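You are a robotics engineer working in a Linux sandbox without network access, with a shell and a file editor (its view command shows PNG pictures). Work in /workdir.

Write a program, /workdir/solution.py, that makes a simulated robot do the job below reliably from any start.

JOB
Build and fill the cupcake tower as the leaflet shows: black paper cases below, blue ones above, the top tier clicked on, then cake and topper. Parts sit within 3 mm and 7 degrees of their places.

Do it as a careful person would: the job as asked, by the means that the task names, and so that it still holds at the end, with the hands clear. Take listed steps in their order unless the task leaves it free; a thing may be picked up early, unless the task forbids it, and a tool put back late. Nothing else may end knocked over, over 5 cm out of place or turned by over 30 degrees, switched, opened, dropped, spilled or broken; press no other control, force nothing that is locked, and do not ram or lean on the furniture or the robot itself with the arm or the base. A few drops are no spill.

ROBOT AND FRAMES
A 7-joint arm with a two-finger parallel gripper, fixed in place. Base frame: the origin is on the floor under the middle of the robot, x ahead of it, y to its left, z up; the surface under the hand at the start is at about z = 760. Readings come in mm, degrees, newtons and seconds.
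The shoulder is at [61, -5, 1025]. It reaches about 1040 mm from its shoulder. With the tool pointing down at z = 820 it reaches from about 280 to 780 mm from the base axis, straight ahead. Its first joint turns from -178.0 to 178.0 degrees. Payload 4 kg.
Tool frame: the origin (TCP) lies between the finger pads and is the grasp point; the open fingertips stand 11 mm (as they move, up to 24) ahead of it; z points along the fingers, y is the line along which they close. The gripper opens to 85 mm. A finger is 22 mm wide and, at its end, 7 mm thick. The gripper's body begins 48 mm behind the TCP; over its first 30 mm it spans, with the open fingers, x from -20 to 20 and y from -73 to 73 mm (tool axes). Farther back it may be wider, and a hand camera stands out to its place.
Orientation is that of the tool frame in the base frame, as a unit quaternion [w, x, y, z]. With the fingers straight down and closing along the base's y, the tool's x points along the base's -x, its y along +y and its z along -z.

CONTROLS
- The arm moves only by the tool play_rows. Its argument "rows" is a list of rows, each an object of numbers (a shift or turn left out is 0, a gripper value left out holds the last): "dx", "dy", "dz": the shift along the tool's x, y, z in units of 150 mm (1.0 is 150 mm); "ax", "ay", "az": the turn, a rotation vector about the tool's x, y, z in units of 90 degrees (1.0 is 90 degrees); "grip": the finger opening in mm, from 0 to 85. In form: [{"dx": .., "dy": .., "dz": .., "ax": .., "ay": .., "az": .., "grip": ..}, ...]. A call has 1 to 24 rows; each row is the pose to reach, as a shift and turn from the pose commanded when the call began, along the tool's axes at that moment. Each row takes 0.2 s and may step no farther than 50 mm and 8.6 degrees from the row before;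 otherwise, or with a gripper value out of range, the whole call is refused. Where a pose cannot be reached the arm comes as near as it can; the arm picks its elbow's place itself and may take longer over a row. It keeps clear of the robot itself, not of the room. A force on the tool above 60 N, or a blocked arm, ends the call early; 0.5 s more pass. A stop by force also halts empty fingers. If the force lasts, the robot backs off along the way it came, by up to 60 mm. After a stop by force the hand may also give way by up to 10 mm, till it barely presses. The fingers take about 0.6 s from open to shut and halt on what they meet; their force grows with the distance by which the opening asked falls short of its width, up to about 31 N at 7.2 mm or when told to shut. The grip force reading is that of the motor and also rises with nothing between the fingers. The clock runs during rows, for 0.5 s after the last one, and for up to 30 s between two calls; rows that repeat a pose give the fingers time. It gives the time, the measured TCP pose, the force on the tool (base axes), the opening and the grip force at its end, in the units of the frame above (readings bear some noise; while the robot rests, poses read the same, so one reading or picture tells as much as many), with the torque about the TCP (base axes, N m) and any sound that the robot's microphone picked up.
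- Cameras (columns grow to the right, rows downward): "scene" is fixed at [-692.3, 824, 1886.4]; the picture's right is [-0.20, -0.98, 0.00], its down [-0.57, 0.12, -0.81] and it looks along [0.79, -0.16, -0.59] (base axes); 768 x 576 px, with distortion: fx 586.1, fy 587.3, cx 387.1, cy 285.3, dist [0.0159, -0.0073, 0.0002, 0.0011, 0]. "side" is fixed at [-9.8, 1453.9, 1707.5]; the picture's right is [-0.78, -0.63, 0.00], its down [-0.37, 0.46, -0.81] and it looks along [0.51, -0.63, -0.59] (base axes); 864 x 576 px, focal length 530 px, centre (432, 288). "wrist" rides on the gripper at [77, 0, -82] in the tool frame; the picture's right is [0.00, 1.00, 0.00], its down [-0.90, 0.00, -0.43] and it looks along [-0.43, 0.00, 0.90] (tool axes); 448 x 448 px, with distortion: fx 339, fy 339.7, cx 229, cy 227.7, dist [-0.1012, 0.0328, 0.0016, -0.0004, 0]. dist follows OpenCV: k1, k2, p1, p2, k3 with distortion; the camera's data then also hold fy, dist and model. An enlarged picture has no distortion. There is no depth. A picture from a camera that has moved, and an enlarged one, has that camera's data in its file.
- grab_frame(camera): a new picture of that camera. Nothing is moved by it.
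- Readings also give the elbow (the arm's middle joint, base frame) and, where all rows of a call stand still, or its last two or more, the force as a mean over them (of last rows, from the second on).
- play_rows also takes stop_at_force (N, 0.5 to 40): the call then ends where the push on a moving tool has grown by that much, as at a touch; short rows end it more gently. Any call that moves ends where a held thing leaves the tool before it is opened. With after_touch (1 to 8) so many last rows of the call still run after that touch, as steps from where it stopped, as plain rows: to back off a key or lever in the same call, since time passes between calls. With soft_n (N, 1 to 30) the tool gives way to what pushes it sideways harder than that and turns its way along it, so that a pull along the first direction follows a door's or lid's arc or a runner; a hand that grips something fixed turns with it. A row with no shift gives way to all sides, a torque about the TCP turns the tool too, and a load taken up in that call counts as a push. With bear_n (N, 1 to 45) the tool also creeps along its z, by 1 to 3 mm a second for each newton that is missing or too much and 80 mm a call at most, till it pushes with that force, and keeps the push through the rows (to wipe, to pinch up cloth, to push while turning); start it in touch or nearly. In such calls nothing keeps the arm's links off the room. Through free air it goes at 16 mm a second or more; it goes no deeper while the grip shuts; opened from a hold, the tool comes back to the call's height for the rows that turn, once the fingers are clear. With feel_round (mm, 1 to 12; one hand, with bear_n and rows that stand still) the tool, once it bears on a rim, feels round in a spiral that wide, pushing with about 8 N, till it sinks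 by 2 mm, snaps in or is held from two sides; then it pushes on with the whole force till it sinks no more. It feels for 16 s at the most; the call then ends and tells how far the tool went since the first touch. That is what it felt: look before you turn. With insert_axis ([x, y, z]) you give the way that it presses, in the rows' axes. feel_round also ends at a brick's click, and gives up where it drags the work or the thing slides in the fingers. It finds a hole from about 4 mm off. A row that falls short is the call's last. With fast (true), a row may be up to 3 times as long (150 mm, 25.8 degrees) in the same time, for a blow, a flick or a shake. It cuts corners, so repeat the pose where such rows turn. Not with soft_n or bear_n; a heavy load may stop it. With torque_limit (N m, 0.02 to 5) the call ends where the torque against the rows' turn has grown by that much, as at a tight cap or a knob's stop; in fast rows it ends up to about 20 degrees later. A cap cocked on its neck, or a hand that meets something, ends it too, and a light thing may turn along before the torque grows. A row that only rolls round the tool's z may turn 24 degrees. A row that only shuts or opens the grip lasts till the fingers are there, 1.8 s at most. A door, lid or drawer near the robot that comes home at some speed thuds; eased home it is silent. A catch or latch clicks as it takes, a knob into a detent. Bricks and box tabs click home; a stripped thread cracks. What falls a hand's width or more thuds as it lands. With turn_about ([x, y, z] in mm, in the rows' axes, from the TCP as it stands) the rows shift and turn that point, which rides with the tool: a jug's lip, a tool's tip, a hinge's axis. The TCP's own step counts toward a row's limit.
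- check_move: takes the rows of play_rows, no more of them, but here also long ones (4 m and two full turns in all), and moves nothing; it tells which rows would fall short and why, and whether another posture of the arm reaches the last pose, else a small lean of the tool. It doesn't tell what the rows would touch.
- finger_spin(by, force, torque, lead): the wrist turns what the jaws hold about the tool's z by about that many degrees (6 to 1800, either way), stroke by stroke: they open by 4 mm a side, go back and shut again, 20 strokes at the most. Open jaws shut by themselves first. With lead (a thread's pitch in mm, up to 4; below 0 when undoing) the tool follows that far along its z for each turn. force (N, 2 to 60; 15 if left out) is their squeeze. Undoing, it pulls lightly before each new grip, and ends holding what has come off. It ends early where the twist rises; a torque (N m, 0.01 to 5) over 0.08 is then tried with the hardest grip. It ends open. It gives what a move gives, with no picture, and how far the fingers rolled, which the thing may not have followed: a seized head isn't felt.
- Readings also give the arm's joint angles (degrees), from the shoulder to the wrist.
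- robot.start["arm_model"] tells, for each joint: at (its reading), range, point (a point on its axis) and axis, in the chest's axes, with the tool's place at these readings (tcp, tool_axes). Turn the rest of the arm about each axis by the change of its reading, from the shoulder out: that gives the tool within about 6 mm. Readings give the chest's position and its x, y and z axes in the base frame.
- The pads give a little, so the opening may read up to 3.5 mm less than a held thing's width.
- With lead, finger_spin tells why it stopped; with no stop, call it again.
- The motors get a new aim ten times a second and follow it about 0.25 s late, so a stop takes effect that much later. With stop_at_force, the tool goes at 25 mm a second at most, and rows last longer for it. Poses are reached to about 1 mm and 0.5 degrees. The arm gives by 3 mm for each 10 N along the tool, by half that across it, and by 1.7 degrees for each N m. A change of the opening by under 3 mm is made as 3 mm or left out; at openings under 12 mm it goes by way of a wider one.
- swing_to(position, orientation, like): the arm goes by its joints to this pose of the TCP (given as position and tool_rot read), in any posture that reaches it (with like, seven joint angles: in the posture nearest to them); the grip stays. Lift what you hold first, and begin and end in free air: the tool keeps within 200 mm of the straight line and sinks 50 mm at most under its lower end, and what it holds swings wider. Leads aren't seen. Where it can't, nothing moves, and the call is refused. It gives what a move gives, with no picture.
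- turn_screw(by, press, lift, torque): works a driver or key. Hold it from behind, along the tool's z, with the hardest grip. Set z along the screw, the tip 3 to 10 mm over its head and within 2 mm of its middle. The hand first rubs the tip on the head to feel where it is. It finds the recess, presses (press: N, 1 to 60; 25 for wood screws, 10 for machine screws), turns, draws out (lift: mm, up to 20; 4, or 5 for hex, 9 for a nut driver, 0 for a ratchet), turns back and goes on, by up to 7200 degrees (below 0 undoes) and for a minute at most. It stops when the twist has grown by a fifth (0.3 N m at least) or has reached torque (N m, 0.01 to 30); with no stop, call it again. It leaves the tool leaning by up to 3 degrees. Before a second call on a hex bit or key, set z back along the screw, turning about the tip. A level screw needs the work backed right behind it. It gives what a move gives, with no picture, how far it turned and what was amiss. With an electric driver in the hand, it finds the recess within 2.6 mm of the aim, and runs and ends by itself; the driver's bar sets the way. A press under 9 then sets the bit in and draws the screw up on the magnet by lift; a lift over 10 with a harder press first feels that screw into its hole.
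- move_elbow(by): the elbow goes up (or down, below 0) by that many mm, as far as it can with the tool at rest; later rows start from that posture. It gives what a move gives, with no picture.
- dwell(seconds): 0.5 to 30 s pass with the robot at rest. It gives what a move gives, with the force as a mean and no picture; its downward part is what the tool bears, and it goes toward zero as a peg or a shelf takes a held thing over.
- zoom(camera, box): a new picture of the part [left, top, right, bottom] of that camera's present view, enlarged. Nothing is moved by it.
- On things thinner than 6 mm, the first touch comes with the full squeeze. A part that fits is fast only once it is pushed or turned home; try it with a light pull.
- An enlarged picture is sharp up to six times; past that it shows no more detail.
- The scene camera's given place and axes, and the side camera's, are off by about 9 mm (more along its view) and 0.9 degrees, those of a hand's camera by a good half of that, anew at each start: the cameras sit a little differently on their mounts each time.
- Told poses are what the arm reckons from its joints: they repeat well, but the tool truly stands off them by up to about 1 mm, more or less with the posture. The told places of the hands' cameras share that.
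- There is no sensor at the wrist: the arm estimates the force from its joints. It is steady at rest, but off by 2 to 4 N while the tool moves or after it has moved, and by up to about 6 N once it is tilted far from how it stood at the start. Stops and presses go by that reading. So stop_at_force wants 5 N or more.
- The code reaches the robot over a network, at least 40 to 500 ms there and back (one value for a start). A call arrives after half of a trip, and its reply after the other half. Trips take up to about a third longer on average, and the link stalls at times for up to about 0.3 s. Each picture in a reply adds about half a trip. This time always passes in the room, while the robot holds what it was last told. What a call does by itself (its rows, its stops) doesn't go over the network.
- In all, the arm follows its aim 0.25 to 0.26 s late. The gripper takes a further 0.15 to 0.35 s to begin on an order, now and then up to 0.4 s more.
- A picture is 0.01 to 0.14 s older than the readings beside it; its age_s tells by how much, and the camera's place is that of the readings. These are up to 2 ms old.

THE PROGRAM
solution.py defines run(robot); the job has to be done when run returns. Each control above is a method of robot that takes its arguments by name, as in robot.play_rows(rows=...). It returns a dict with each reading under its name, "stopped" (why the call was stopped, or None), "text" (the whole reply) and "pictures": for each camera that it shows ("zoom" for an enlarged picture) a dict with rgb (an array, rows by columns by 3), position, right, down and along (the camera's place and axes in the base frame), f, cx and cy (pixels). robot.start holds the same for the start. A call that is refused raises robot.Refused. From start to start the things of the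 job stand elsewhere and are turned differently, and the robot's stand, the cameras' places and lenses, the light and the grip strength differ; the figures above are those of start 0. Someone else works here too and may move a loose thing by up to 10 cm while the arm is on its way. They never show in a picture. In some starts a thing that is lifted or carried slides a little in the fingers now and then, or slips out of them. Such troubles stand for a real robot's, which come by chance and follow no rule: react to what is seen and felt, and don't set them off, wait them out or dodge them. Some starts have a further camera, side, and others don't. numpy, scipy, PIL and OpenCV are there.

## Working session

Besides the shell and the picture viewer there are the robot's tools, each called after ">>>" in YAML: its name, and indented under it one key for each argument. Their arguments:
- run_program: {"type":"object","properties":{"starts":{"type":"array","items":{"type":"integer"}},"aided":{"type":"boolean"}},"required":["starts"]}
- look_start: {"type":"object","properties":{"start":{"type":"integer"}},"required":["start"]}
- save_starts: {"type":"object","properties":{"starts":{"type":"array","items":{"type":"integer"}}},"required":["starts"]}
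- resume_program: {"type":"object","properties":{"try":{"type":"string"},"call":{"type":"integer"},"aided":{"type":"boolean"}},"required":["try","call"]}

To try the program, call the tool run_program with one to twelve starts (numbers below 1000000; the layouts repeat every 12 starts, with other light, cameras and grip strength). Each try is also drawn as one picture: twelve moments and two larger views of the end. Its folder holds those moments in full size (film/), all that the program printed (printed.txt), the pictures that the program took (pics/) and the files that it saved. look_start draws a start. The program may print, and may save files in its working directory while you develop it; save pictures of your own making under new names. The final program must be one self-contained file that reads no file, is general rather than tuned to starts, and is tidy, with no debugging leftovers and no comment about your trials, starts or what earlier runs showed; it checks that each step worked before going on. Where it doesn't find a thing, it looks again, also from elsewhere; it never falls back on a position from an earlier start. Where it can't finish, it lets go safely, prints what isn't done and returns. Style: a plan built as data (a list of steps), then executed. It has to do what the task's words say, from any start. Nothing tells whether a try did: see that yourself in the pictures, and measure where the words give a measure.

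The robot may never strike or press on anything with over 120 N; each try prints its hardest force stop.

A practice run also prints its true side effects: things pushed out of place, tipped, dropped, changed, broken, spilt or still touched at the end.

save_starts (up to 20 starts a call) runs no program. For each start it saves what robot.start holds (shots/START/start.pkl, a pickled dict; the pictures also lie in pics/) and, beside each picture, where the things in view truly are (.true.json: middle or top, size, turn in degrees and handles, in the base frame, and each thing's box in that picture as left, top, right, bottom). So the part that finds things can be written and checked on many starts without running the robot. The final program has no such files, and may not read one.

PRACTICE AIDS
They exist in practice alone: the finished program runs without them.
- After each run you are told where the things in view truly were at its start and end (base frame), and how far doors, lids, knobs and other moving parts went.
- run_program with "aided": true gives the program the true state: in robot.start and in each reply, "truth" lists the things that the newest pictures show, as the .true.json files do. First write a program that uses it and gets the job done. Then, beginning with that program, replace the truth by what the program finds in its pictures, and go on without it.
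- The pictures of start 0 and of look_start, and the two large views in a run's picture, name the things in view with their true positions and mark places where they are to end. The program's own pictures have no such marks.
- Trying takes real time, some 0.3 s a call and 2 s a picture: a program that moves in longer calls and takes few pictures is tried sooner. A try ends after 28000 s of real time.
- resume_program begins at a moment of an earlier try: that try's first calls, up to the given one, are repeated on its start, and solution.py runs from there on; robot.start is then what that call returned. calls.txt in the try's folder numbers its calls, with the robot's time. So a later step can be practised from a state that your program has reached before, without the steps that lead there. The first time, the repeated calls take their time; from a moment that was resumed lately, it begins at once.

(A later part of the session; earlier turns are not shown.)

>>> run_program:
  starts: [61,62,63,64,65,66,67,68,69,70]
  aided: true

```text
start 61: the program ran to its end; ended at 1012 s after 503 calls; force stops 0; side effects: none; picture: runs/036_start61/film.png
truly, at the start (base frame, mm): bottom tier middle [438.0, 496.0, 784.0], turned -46.0 degrees; mini chocolate cupcake middle [314.0, 622.0, 793.0], turned -50.0 degrees; mini chocolate cupcake middle [271.0, 695.0, 793.0], turned -48.0 degrees; mini chocolate cupcake middle [164.0, 703.0, 793.0], turned -81.0 degrees; mini chocolate cupcake middle [262.0, 588.0, 793.0], turned -44.0 degrees; mini chocolate cupcake middle [52.0, 690.0, 793.0], turned 85.0 degrees; mini chocolate cupcake middle [113.0, 616.0, 793.0], turned 156.0 degrees; mini vanilla cupcake middle [222.0, 753.0, 793.0], turned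 -73.0 degrees; mini vanilla cupcake middle [136.0, 819.0, 793.0], turned -89.0 degrees; mini vanilla cupcake middle [213.0, 645.0, 793.0], turned -69.0 degrees; mini vanilla cupcake middle [208.0, 501.0, 793.0], turned 170.0 degrees; red banded pillar middle [456.0, 244.0, 806.0], turned 88.0 degrees; blue banded pillar middle [525.0, 205.0, 804.0], turned -43.0 degrees; middle tier middle [595.0, 310.0, 787.0], turned -43.0 degrees; little iced cake middle [570.0, 129.0, 791.0], turned 106.0 degrees; life ring topper middle [655.0, 100.0, 804.0], turned -43.0 degrees
truly, at the end (base frame, mm): bottom tier middle [438.0, 496.0, 784.0], turned -46.0 degrees; mini chocolate cupcake middle [384.0, 549.0, 806.0], turned -45.0 degrees; mini chocolate cupcake middle [365.0, 478.0, 807.0], turned -46.0 degrees; mini chocolate cupcake middle [418.0, 424.0, 807.0], turned -45.0 degrees; mini chocolate cupcake middle [459.0, 570.0, 807.0], turned -47.0 degrees; mini chocolate cupcake middle [512.0, 515.0, 807.0], turned -47.0 degrees; mini chocolate cupcake middle [492.0, 442.0, 807.0], turned -46.0 degrees; mini vanilla cupcake middle [490.0, 498.0, 887.0], turned -44.0 degrees; mini vanilla cupcake middle [438.0, 549.0, 887.0], turned -45.0 degrees; mini vanilla cupcake middle [388.0, 496.0, 887.0], turned -43.0 degrees; mini vanilla cupcake middle [439.0, 445.0, 887.0], turned -45.0 degrees; red banded pillar middle [438.0, 496.0, 833.0], turned 134.0 degrees; blue banded pillar middle [438.0, 496.0, 917.0], turned 43.0 degrees; middle tier middle [439.0, 496.0, 876.0], turned 46.0 degrees; little iced cake middle [439.0, 496.0, 986.0], turned 109.0 degrees; life ring topper middle [437.0, 495.0, 1023.0], turned -44.0 degrees
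drops 8

start 62: the program ran to its end; ended at 2407 s after 1006 calls; force stops 0; side effects: none; picture: runs/036_start62/film.png
truly, at the start (base frame, mm): bottom tier middle [492.0, 411.0, 784.0], turned -43.0 degrees; mini chocolate cupcake middle [177.0, 581.0, 793.0], turned -140.0 degrees; mini chocolate cupcake middle [329.0, 623.0, 793.0], turned 144.0 degrees; mini chocolate cupcake middle [228.0, 642.0, 793.0], turned -76.0 degrees; mini chocolate cupcake middle [369.0, 539.0, 793.0], turned 13.0 degrees; mini chocolate cupcake middle [76.0, 629.0, 793.0], turned 81.0 degrees; mini chocolate cupcake middle [228.0, 535.0, 793.0], turned -35.0 degrees; mini vanilla cupcake middle [281.0, 696.0, 793.0], turned -68.0 degrees; mini vanilla cupcake middle [146.0, 788.0, 781.0], turned 88.0 degrees; mini vanilla cupcake middle [124.0, 701.0, 793.0], turned -157.0 degrees; mini vanilla cupcake middle [323.0, 470.0, 793.0], turned -29.0 degrees; red banded pillar middle [541.0, 192.0, 806.0], turned 51.0 degrees; blue banded pillar middle [605.0, 122.0, 804.0], turned -48.0 degrees; middle tier middle [685.0, 220.0, 787.0], turned -48.0 degrees; little iced cake middle [695.0, 77.0, 791.0], turned -48.0 degrees; life ring topper middle [724.0, 5.0, 804.0], turned -48.0 degrees
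truly, at the end (base frame, mm): bottom tier middle [492.0, 411.0, 784.0], turned -43.0 degrees; mini chocolate cupcake middle [509.0, 486.0, 807.0], turned -43.0 degrees; mini chocolate cupcake middle [474.0, 338.0, 807.0], turned -44.0 degrees; mini chocolate cupcake middle [437.0, 465.0, 807.0], turned -42.0 degrees; mini chocolate cupcake middle [564.0, 434.0, 807.0], turned -43.0 degrees; mini chocolate cupcake middle [548.0, 360.0, 807.0], turned -42.0 degrees; mini chocolate cupcake middle [418.0, 390.0, 807.0], turned -43.0 degrees; mini vanilla cupcake middle [493.0, 361.0, 887.0], turned -44.0 degrees; mini vanilla cupcake middle [544.0, 413.0, 887.0], turned -44.0 degrees; mini vanilla cupcake middle [442.0, 411.0, 887.0], turned -43.0 degrees; mini vanilla cupcake middle [492.0, 463.0, 887.0], turned -45.0 degrees; red banded pillar middle [492.0, 411.0, 833.0], turned 46.0 degrees; blue banded pillar middle [493.0, 412.0, 917.0], turned -134.0 degrees; middle tier middle [493.0, 412.0, 876.0], turned -44.0 degrees; little iced cake middle [493.0, 412.0, 986.0], turned -18.0 degrees; life ring topper middle [491.0, 413.0, 1023.0], turned 137.0 degrees
drops 1 2 4 6 12 13 14 15 16

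start 63: the program ran to its end; ended at 2096 s after 868 calls; force stops 0; side effects: none; picture: runs/036_start63/film.png
truly, at the start (base frame, mm): bottom tier middle [366.0, 477.0, 784.0], turned -44.0 degrees; mini chocolate cupcake middle [100.0, 807.0, 793.0], turned -84.0 degrees; mini chocolate cupcake middle [198.0, 692.0, 793.0], turned -47.0 degrees; mini chocolate cupcake middle [28.0, 654.0, 793.0], turned 17.0 degrees; mini chocolate cupcake middle [190.0, 585.0, 793.0], turned -43.0 degrees; mini chocolate cupcake middle [-53.0, 787.0, 781.0], turned -138.0 degrees; mini chocolate cupcake middle [83.0, 593.0, 793.0], turned -39.0 degrees; mini vanilla cupcake middle [149.0, 749.0, 793.0], turned -72.0 degrees; mini vanilla cupcake middle [70.0, 727.0, 793.0], turned -153.0 degrees; mini vanilla cupcake middle [141.0, 642.0, 793.0], turned -68.0 degrees; mini vanilla cupcake middle [157.0, 508.0, 793.0], turned -52.0 degrees; red banded pillar middle [406.0, 250.0, 806.0], turned 46.0 degrees; blue banded pillar middle [448.0, 222.0, 804.0], turned -45.0 degrees; middle tier middle [521.0, 323.0, 787.0], turned -45.0 degrees; little iced cake middle [475.0, 132.0, 788.0], turned 95.0 degrees; life ring topper middle [573.0, 111.0, 804.0], turned -45.0 degrees
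truly, at the end (base frame, mm): bottom tier middle [366.0, 477.0, 784.0], turned -44.0 degrees; mini chocolate cupcake middle [312.0, 530.0, 807.0], turned -43.0 degrees; mini chocolate cupcake middle [384.0, 551.0, 807.0], turned -43.0 degrees; mini chocolate cupcake middle [421.0, 425.0, 807.0], turned -43.0 degrees; mini chocolate cupcake middle [350.0, 412.0, 806.0], turned -68.0 degrees; mini chocolate cupcake middle [292.0, 455.0, 807.0], turned -45.0 degrees; mini chocolate cupcake middle [439.0, 498.0, 807.0], turned -44.0 degrees; mini vanilla cupcake middle [367.0, 427.0, 887.0], turned -44.0 degrees; mini vanilla cupcake middle [417.0, 478.0, 887.0], turned -43.0 degrees; mini vanilla cupcake middle [315.0, 477.0, 887.0], turned -44.0 degrees; mini vanilla cupcake middle [366.0, 529.0, 887.0], turned -43.0 degrees; red banded pillar middle [366.0, 477.0, 833.0], turned 136.0 degrees; blue banded pillar middle [366.0, 478.0, 917.0], turned -136.0 degrees; middle tier middle [366.0, 477.0, 876.0], turned -45.0 degrees; little iced cake middle [366.0, 477.0, 986.0], turned 5.0 degrees; life ring topper middle [365.0, 476.0, 1023.0], turned -43.0 degrees
drops 1 2 4 FAILED 7

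start 64: the program ran to its end; ended at 2074 s after 839 calls; force stops 0; side effects: none; picture: runs/036_start64/film.png
truly, at the start (base frame, mm): bottom tier middle [463.0, 448.0, 784.0], turned -46.0 degrees; mini chocolate cupcake middle [180.0, 664.0, 793.0], turned -127.0 degrees; mini chocolate cupcake middle [296.0, 666.0, 793.0], turned -44.0 degrees; mini chocolate cupcake middle [197.0, 526.0, 793.0], turned -66.0 degrees; mini chocolate cupcake middle [342.0, 593.0, 793.0], turned 49.0 degrees; mini chocolate cupcake middle [39.0, 670.0, 793.0], turned -10.0 degrees; mini chocolate cupcake middle [127.0, 620.0, 793.0], turned -139.0 degrees; mini vanilla cupcake middle [244.0, 721.0, 793.0], turned -69.0 degrees; mini vanilla cupcake middle [136.0, 723.0, 793.0], turned -32.0 degrees; mini vanilla cupcake middle [272.0, 563.0, 793.0], turned -15.0 degrees; mini vanilla cupcake middle [280.0, 438.0, 781.0], turned 38.0 degrees; red banded pillar middle [486.0, 231.0, 806.0], turned -179.0 degrees; blue banded pillar middle [542.0, 193.0, 804.0], turned -36.0 degrees; middle tier middle [631.0, 268.0, 787.0], turned -43.0 degrees; little iced cake middle [608.0, 86.0, 791.0], turned -23.0 degrees; life ring topper middle [691.0, 59.0, 804.0], turned -43.0 degrees
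truly, at the end (base frame, mm): bottom tier middle [463.0, 448.0, 784.0], turned -46.0 degrees; mini chocolate cupcake middle [389.0, 431.0, 807.0], turned -46.0 degrees; mini chocolate cupcake middle [441.0, 376.0, 807.0], turned -47.0 degrees; mini chocolate cupcake middle [411.0, 504.0, 807.0], turned -47.0 degrees; mini chocolate cupcake middle [485.0, 522.0, 807.0], turned -48.0 degrees; mini chocolate cupcake middle [515.0, 393.0, 807.0], turned -45.0 degrees; mini chocolate cupcake middle [537.0, 466.0, 807.0], turned -47.0 degrees; mini vanilla cupcake middle [412.0, 450.0, 887.0], turned -47.0 degrees; mini vanilla cupcake middle [465.0, 501.0, 887.0], turned -46.0 degrees; mini vanilla cupcake middle [420.0, 573.0, 785.0], turned 73.0 degrees; mini vanilla cupcake middle [463.0, 397.0, 887.0], turned -46.0 degrees; red banded pillar middle [463.0, 449.0, 833.0], turned -136.0 degrees; blue banded pillar middle [463.0, 449.0, 917.0], turned -135.0 degrees; middle tier middle [463.0, 449.0, 876.0], turned -46.0 degrees; little iced cake middle [463.0, 449.0, 986.0], turned -17.0 degrees; life ring topper middle [461.0, 452.0, 1023.0], turned 134.0 degrees
drops 9 10 FAILED 13 14 15 16

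start 65: the program ran to its end; ended at 1358 s after 647 calls; force stops 0; side effects: tower top is still touched; picture: runs/036_start65/film.png
truly, at the start (base frame, mm): bottom tier middle [388.0, 460.0, 784.0], turned -51.0 degrees; mini chocolate cupcake middle [-22.0, 694.0, 793.0], turned -89.0 degrees; mini chocolate cupcake middle [205.0, 669.0, 793.0], turned -44.0 degrees; mini chocolate cupcake middle [79.0, 642.0, 793.0], turned 56.0 degrees; mini chocolate cupcake middle [199.0, 551.0, 793.0], turned -178.0 degrees; mini chocolate cupcake middle [46.0, 729.0, 793.0], turned -61.0 degrees; mini chocolate cupcake middle [95.0, 564.0, 793.0], turned -36.0 degrees; mini vanilla cupcake middle [152.0, 724.0, 793.0], turned -69.0 degrees; mini vanilla cupcake middle [21.0, 599.0, 793.0], turned 67.0 degrees; mini vanilla cupcake middle [150.0, 616.0, 793.0], turned -65.0 degrees; mini vanilla cupcake middle [142.0, 498.0, 793.0], turned 70.0 degrees; red banded pillar middle [493.0, 157.0, 806.0], turned 129.0 degrees; blue banded pillar middle [627.0, 172.0, 804.0], turned -100.0 degrees; middle tier middle [553.0, 279.0, 787.0], turned -45.0 degrees; little iced cake middle [412.0, 227.0, 791.0], turned 49.0 degrees; life ring topper middle [605.0, 67.0, 804.0], turned -45.0 degrees
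truly, at the end (base frame, mm): bottom tier middle [388.0, 460.0, 784.0], turned -51.0 degrees; mini chocolate cupcake middle [436.0, 402.0, 807.0], turned -48.0 degrees; mini chocolate cupcake middle [415.0, 531.0, 807.0], turned -52.0 degrees; mini chocolate cupcake middle [312.0, 448.0, 807.0], turned -53.0 degrees; mini chocolate cupcake middle [462.0, 473.0, 807.0], turned -51.0 degrees; mini chocolate cupcake middle [360.0, 389.0, 807.0], turned -51.0 degrees; mini chocolate cupcake middle [340.0, 520.0, 807.0], turned -52.0 degrees; mini vanilla cupcake middle [439.0, 456.0, 887.0], turned -52.0 degrees; mini vanilla cupcake middle [391.0, 512.0, 887.0], turned -50.0 degrees; mini vanilla cupcake middle [336.0, 465.0, 887.0], turned -50.0 degrees; mini vanilla cupcake middle [383.0, 409.0, 887.0], turned -51.0 degrees; red banded pillar middle [387.0, 461.0, 833.0], turned -140.0 degrees; blue banded pillar middle [388.0, 460.0, 917.0], turned 39.0 degrees; middle tier middle [388.0, 460.0, 876.0], turned -50.0 degrees; little iced cake middle [412.0, 226.0, 791.0], turned 49.0 degrees; life ring topper middle [604.0, 67.0, 804.0], turned -45.0 degrees
drops 6 9 14 FAILED 14

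start 66: the program ran to its end; ended at 1833 s after 793 calls; force stops 0; side effects: none; picture: runs/036_start66/film.png
truly, at the start (base frame, mm): bottom tier middle [347.0, 477.0, 784.0], turned -122.0 degrees; mini chocolate cupcake middle [80.0, 810.0, 793.0], turned -77.0 degrees; mini chocolate cupcake middle [192.0, 707.0, 793.0], turned -40.0 degrees; mini chocolate cupcake middle [85.0, 702.0, 793.0], turned -73.0 degrees; mini chocolate cupcake middle [215.0, 618.0, 793.0], turned 131.0 degrees; mini chocolate cupcake middle [-14.0, 675.0, 793.0], turned -11.0 degrees; mini chocolate cupcake middle [64.0, 567.0, 793.0], turned 70.0 degrees; mini vanilla cupcake middle [136.0, 758.0, 793.0], turned -65.0 degrees; mini vanilla cupcake middle [0.0, 780.0, 793.0], turned -161.0 degrees; mini vanilla cupcake middle [117.0, 624.0, 793.0], turned 32.0 degrees; mini vanilla cupcake middle [158.0, 544.0, 793.0], turned 53.0 degrees; red banded pillar middle [395.0, 253.0, 806.0], turned -46.0 degrees; blue banded pillar middle [430.0, 200.0, 804.0], turned 106.0 degrees; middle tier middle [516.0, 307.0, 787.0], turned -46.0 degrees; little iced cake middle [487.0, 161.0, 791.0], turned -136.0 degrees; life ring topper middle [563.0, 94.0, 804.0], turned -46.0 degrees
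truly, at the end (base frame, mm): bottom tier middle [347.0, 477.0, 784.0], turned -122.0 degrees; mini chocolate cupcake middle [272.0, 480.0, 807.0], turned -122.0 degrees; mini chocolate cupcake middle [311.0, 544.0, 807.0], turned -120.0 degrees; mini chocolate cupcake middle [388.0, 542.0, 807.0], turned -122.0 degrees; mini chocolate cupcake middle [383.0, 411.0, 807.0], turned -122.0 degrees; mini chocolate cupcake middle [307.0, 413.0, 807.0], turned -120.0 degrees; mini chocolate cupcake middle [423.0, 475.0, 807.0], turned -121.0 degrees; mini vanilla cupcake middle [302.0, 599.0, 781.0], turned -154.0 degrees; mini vanilla cupcake middle [360.0, 428.0, 887.0], turned -121.0 degrees; mini vanilla cupcake middle [336.0, 527.0, 887.0], turned -120.0 degrees; mini vanilla cupcake middle [299.0, 466.0, 887.0], turned -122.0 degrees; red banded pillar middle [348.0, 477.0, 833.0], turned -32.0 degrees; blue banded pillar middle [348.0, 478.0, 917.0], turned 57.0 degrees; middle tier middle [348.0, 478.0, 876.0], turned -32.0 degrees; little iced cake middle [348.0, 478.0, 986.0], turned -133.0 degrees; life ring topper middle [350.0, 478.0, 1023.0], turned 59.0 degrees
drops 2 10 13 FAILED 13 14 15

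start 67: the program ran to its end; ended at 1344 s after 622 calls; force stops 0; side effects: none; picture: runs/036_start67/film.png
truly, at the start (base frame, mm): bottom tier middle [525.0, 10.0, 784.0], turned -92.0 degrees; mini chocolate cupcake middle [591.0, 419.0, 793.0], turned -125.0 degrees; mini chocolate cupcake middle [591.0, 267.0, 793.0], turned -88.0 degrees; mini chocolate cupcake middle [407.0, 459.0, 793.0], turned 169.0 degrees; mini chocolate cupcake middle [538.0, 193.0, 793.0], turned 91.0 degrees; mini chocolate cupcake middle [408.0, 373.0, 793.0], turned 5.0 degrees; mini chocolate cupcake middle [429.0, 282.0, 793.0], turned 1.0 degrees; mini vanilla cupcake middle [505.0, 367.0, 793.0], turned 173.0 degrees; mini vanilla cupcake middle [513.0, 440.0, 793.0], turned 118.0 degrees; mini vanilla cupcake middle [515.0, 267.0, 793.0], turned -109.0 degrees; mini vanilla cupcake middle [434.0, 164.0, 793.0], turned 10.0 degrees; red banded pillar middle [426.0, -185.0, 806.0], turned 127.0 degrees; blue banded pillar middle [413.0, -256.0, 804.0], turned 60.0 degrees; middle tier middle [537.0, -225.0, 787.0], turned -93.0 degrees; little iced cake middle [445.0, -333.0, 791.0], turned -93.0 degrees; life ring topper middle [415.0, -405.0, 804.0], turned -93.0 degrees
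truly, at the end (base frame, mm): bottom tier middle [525.0, 10.0, 784.0], turned -92.0 degrees; mini chocolate cupcake middle [459.0, -26.0, 807.0], turned -93.0 degrees; mini chocolate cupcake middle [528.0, 86.0, 807.0], turned -92.0 degrees; mini chocolate cupcake middle [593.0, 46.0, 807.0], turned -92.0 degrees; mini chocolate cupcake middle [524.0, -66.0, 807.0], turned -92.0 degrees; mini chocolate cupcake middle [590.0, -30.0, 807.0], turned -91.0 degrees; mini chocolate cupcake middle [461.0, 50.0, 807.0], turned -93.0 degrees; mini vanilla cupcake middle [563.0, 46.0, 887.0], turned -92.0 degrees; mini vanilla cupcake middle [488.0, -25.0, 887.0], turned -94.0 degrees; mini vanilla cupcake middle [490.0, 47.0, 887.0], turned -92.0 degrees; mini vanilla cupcake middle [563.0, -26.0, 887.0], turned -92.0 degrees; red banded pillar middle [525.0, 10.0, 833.0], turned 89.0 degrees; blue banded pillar middle [526.0, 11.0, 917.0], turned 1.0 degrees; middle tier middle [526.0, 11.0, 876.0], turned -91.0 degrees; little iced cake middle [526.0, 10.0, 986.0], turned -95.0 degrees; life ring topper middle [524.0, 10.0, 1023.0], turned -91.0 degrees
drops 1 7 9 11

start 68: the program ran to its end; ended at 1471 s after 705 calls; force stops 0; side effects: none; picture: runs/036_start68/film.png
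truly, at the start (base frame, mm): bottom tier middle [445.0, 476.0, 784.0], turned -48.0 degrees; mini chocolate cupcake middle [192.0, 785.0, 793.0], turned -80.0 degrees; mini chocolate cupcake middle [300.0, 677.0, 793.0], turned -43.0 degrees; mini chocolate cupcake middle [185.0, 667.0, 793.0], turned -110.0 degrees; mini chocolate cupcake middle [298.0, 557.0, 793.0], turned 45.0 degrees; mini chocolate cupcake middle [65.0, 687.0, 793.0], turned 47.0 degrees; mini chocolate cupcake middle [141.0, 564.0, 793.0], turned -72.0 degrees; mini vanilla cupcake middle [246.0, 731.0, 793.0], turned -68.0 degrees; mini vanilla cupcake middle [139.0, 731.0, 793.0], turned -31.0 degrees; mini vanilla cupcake middle [246.0, 624.0, 793.0], turned -64.0 degrees; mini vanilla cupcake middle [246.0, 516.0, 793.0], turned -27.0 degrees; red banded pillar middle [566.0, 144.0, 806.0], turned -87.0 degrees; blue banded pillar middle [757.0, 60.0, 776.0], turned -134.0 degrees; middle tier middle [599.0, 295.0, 787.0], turned -45.0 degrees; little iced cake middle [648.0, 155.0, 791.0], turned 134.0 degrees; life ring topper middle [651.0, 83.0, 804.0], turned -45.0 degrees
truly, at the end (base frame, mm): bottom tier middle [445.0, 476.0, 784.0], turned -48.0 degrees; mini chocolate cupcake middle [422.0, 404.0, 807.0], turned -48.0 degrees; mini chocolate cupcake middle [370.0, 460.0, 807.0], turned -48.0 degrees; mini chocolate cupcake middle [394.0, 532.0, 807.0], turned -48.0 degrees; mini chocolate cupcake middle [496.0, 420.0, 807.0], turned -49.0 degrees; mini chocolate cupcake middle [519.0, 492.0, 807.0], turned -49.0 degrees; mini chocolate cupcake middle [468.0, 548.0, 807.0], turned -49.0 degrees; mini vanilla cupcake middle [497.0, 473.0, 887.0], turned -48.0 degrees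; mini vanilla cupcake middle [443.0, 425.0, 887.0], turned -48.0 degrees; mini vanilla cupcake middle [394.0, 479.0, 887.0], turned -49.0 degrees; mini vanilla cupcake middle [447.0, 529.0, 887.0], turned -46.0 degrees; red banded pillar middle [445.0, 476.0, 833.0], turned -47.0 degrees; blue banded pillar middle [446.0, 477.0, 917.0], turned -48.0 degrees; middle tier middle [445.0, 477.0, 876.0], turned -48.0 degrees; little iced cake middle [446.0, 476.0, 986.0], turned 125.0 degrees; life ring topper middle [445.0, 475.0, 1023.0], turned -48.0 degrees
drops 5 9 10 14 15 16

start 69: the program ran to its end; ended at 1196 s after 574 calls; force stops 0; side effects: none; picture: runs/036_start69/film.png
truly, at the start (base frame, mm): bottom tier middle [446.0, 415.0, 784.0], turned -45.0 degrees; mini chocolate cupcake middle [122.0, 746.0, 793.0], turned -79.0 degrees; mini chocolate cupcake middle [232.0, 640.0, 793.0], turned -42.0 degrees; mini chocolate cupcake middle [80.0, 581.0, 793.0], turned -17.0 degrees; mini chocolate cupcake middle [301.0, 548.0, 793.0], turned 37.0 degrees; mini chocolate cupcake middle [17.0, 636.0, 793.0], turned -71.0 degrees; mini chocolate cupcake middle [127.0, 531.0, 793.0], turned -34.0 degrees; mini vanilla cupcake middle [127.0, 638.0, 793.0], turned -171.0 degrees; mini vanilla cupcake middle [43.0, 703.0, 793.0], turned -129.0 degrees; mini vanilla cupcake middle [179.0, 586.0, 793.0], turned -63.0 degrees; mini vanilla cupcake middle [228.0, 406.0, 781.0], turned -175.0 degrees; red banded pillar middle [460.0, 162.0, 806.0], turned 102.0 degrees; blue banded pillar middle [533.0, 130.0, 804.0], turned -42.0 degrees; middle tier middle [601.0, 235.0, 787.0], turned -42.0 degrees; little iced cake middle [595.0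, 64.0, 791.0], turned 171.0 degrees; life ring topper middle [663.0, 26.0, 804.0], turned -42.0 degrees
truly, at the end (base frame, mm): bottom tier middle [446.0, 415.0, 784.0], turned -45.0 degrees; mini chocolate cupcake middle [427.0, 342.0, 807.0], turned -44.0 degrees; mini chocolate cupcake middle [500.0, 362.0, 807.0], turned -45.0 degrees; mini chocolate cupcake middle [466.0, 489.0, 807.0], turned -45.0 degrees; mini chocolate cupcake middle [372.0, 395.0, 807.0], turned -45.0 degrees; mini chocolate cupcake middle [520.0, 434.0, 807.0], turned -47.0 degrees; mini chocolate cupcake middle [393.0, 469.0, 807.0], turned -46.0 degrees; mini vanilla cupcake middle [448.0, 465.0, 887.0], turned -46.0 degrees; mini vanilla cupcake middle [447.0, 363.0, 887.0], turned -47.0 degrees; mini vanilla cupcake middle [396.0, 415.0, 887.0], turned -46.0 degrees; mini vanilla cupcake middle [499.0, 415.0, 887.0], turned -46.0 degrees; red banded pillar middle [446.0, 415.0, 833.0], turned 135.0 degrees; blue banded pillar middle [447.0, 414.0, 917.0], turned 44.0 degrees; middle tier middle [447.0, 415.0, 876.0], turned -45.0 degrees; little iced cake middle [448.0, 414.0, 986.0], turned 171.0 degrees; life ring topper middle [447.0, 413.0, 1023.0], turned -46.0 degrees
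drops 2 8 16

start 70: the program ran to its end; ended at 17 s after 12 calls; force stops 0; side effects: none; picture: runs/036_start70/film.png
truly, at the start (base frame, mm): bottom tier middle [507.0, 418.0, 784.0], turned -49.0 degrees; mini chocolate cupcake middle [178.0, 728.0, 793.0], turned 6.0 degrees; mini chocolate cupcake middle [326.0, 634.0, 793.0], turned -40.0 degrees; mini chocolate cupcake middle [219.0, 627.0, 793.0], turned -73.0 degrees; mini chocolate cupcake middle [362.0, 518.0, 793.0], turned -106.0 degrees; mini chocolate cupcake middle [153.0, 585.0, 793.0], turned -166.0 degrees; mini chocolate cupcake middle [210.0, 505.0, 793.0], turned 73.0 degrees; mini vanilla cupcake middle [269.0, 684.0, 793.0], turned -65.0 degrees; mini vanilla cupcake middle [36.0, 664.0, 781.0], turned 55.0 degrees; mini vanilla cupcake middle [275.0, 577.0, 793.0], turned -61.0 degrees; mini vanilla cupcake middle [297.0, 456.0, 793.0], turned -72.0 degrees; red banded pillar middle [543.0, 197.0, 806.0], turned -45.0 degrees; blue banded pillar middle [593.0, 115.0, 804.0], turned 135.0 degrees; middle tier middle [663.0, 252.0, 787.0], turned -45.0 degrees; little iced cake middle [655.0, 78.0, 791.0], turned -147.0 degrees; life ring topper middle [714.0, 40.0, 804.0], turned -45.0 degrees
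truly, at the end (base frame, mm): bottom tier middle [507.0, 418.0, 784.0], turned -49.0 degrees; mini chocolate cupcake middle [178.0, 728.0, 793.0], turned 6.0 degrees; mini chocolate cupcake middle [326.0, 634.0, 793.0], turned -40.0 degrees; mini chocolate cupcake middle [219.0, 627.0, 793.0], turned -73.0 degrees; mini chocolate cupcake middle [362.0, 518.0, 793.0], turned -106.0 degrees; mini chocolate cupcake middle [153.0, 585.0, 793.0], turned -166.0 degrees; mini chocolate cupcake middle [210.0, 505.0, 793.0], turned 73.0 degrees; mini vanilla cupcake middle [269.0, 684.0, 793.0], turned -65.0 degrees; mini vanilla cupcake middle [36.0, 664.0, 781.0], turned 55.0 degrees; mini vanilla cupcake middle [275.0, 577.0, 793.0], turned -61.0 degrees; mini vanilla cupcake middle [297.0, 456.0, 793.0], turned -72.0 degrees; red banded pillar middle [543.0, 197.0, 806.0], turned -45.0 degrees; blue banded pillar middle [593.0, 115.0, 804.0], turned 135.0 degrees; middle tier middle [663.0, 252.0, 787.0], turned -45.0 degrees; little iced cake middle [655.0, 78.0, 791.0], turned -147.0 degrees; life ring topper middle [714.0, 40.0, 804.0], turned -45.0 degrees
drops FAILED 0
```

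```bash
cd /workdir; cat runs/036_start70/log.txt | head -80; cat runs/036_start70/calls.txt | head -30
```

```text
=== step 0 bottom tier call 0
  #1 pic 0 cal [0, 0, 768, 576]
  #2 move 0  {'by': 200} 4.1 [459.0, -32.0, 1114.7] j [131, -17, 123, 82, 14, 89, 173] F [0.3, 0.3, -0.1] o 85.2 0.1  ['out of reach, approached as far as the arm can: row 1']
  #3 play 16   7.5 [421.3, 287.1, 1097.2] j [175, -43, 90, 74, 44, 102, 90] F [0.0, 0.4, 0.1] o 85.2 0.1  ['out of reach, approached as far as the arm can: row 11 (row 11: joint 1 at its end (1 is at the shoulder); short by 29.0 mm and 1.0 degrees)']
TROUBLE the arm was stopped on its way: it fell short
  #4 pic 1 cal [0, 0, 768, 576]
  #5 move 0  {'by': 200} 9.5 [421.2, 287.1, 1097.5] j [175, -40, 95, 74, 40, 99, 93] F [0.8, 1.1, 0.1] o 85.2 0.0  ['out of reach, approached as far as the arm can: row 1']
  #6 play 6   10.3 [421.7, 287.5, 1097.4] j [176, -40, 95, 73, 40, 99, 93] F [0.5, 1.4, 0.2] o 85.2 0.2  ['out of reach, approached as far as the arm can: row 1 (row 1: joint 1 at its end (1 is at the shoulder); short by 30.0 mm and 1.0 degrees)']
TROUBLE the arm was stopped on its way: it fell short
  #7 pic 2 cal [0, 0, 768, 576]
  #8 move 0  {'by': 200} 12.8 [421.7, 287.5, 1097.5] j [176, -40, 95, 73, 40, 99, 93] F [0.5, 1.2, 0.0] o 85.2 0.0  ['out of reach, approached as far as the arm can: row 1']
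  #9 play 6   13.6 [420.8, 289.8, 1097.7] j [175, -43, 90, 74, 43, 101, 90] F [0.4, 1.6, 0.2] o 85.2 0.1  ['out of reach, approached as far as the arm can: row 1 (row 1: joint 1 at its end (1 is at the shoulder); short by 30.0 mm and 1.0 degrees)']
TROUBLE the arm was stopped on its way: it fell short
  #10 pic 3 cal [0, 0, 768, 576]
  #11 move 0  {'by': 200} 16.1 [421.0, 289.6, 1097.7] j [175, -41, 93, 74, 42, 100, 91] F [-0.1, 1.0, 0.5] o 85.2 0.0  ['out of reach, approached as far as the arm can: row 1']
  #12 play 6   16.9 [421.8, 290.3, 1097.4] j [176, -41, 94, 73, 41, 99, 92] F [0.5, 0.7, 0.9] o 85.2 0.0  ['out of reach, approached as far as the arm can: row 1 (row 1: joint 1 at its end (1 is at the shoulder); short by 30.0 mm and 1.0 degrees)']
TROUBLE the arm was stopped on its way: it fell short
FAILED the arm was stopped on its way: it fell short
1 0.1 s zoom
2 4.1 s move_elbow
3 7.5 s play_rows
4 7.7 s zoom
5 9.5 s move_elbow
6 10.3 s play_rows
7 10.5 s zoom
8 12.8 s move_elbow
9 13.6 s play_rows
10 13.7 s zoom
11 16.1 s move_elbow
12 16.9 s play_rows
```

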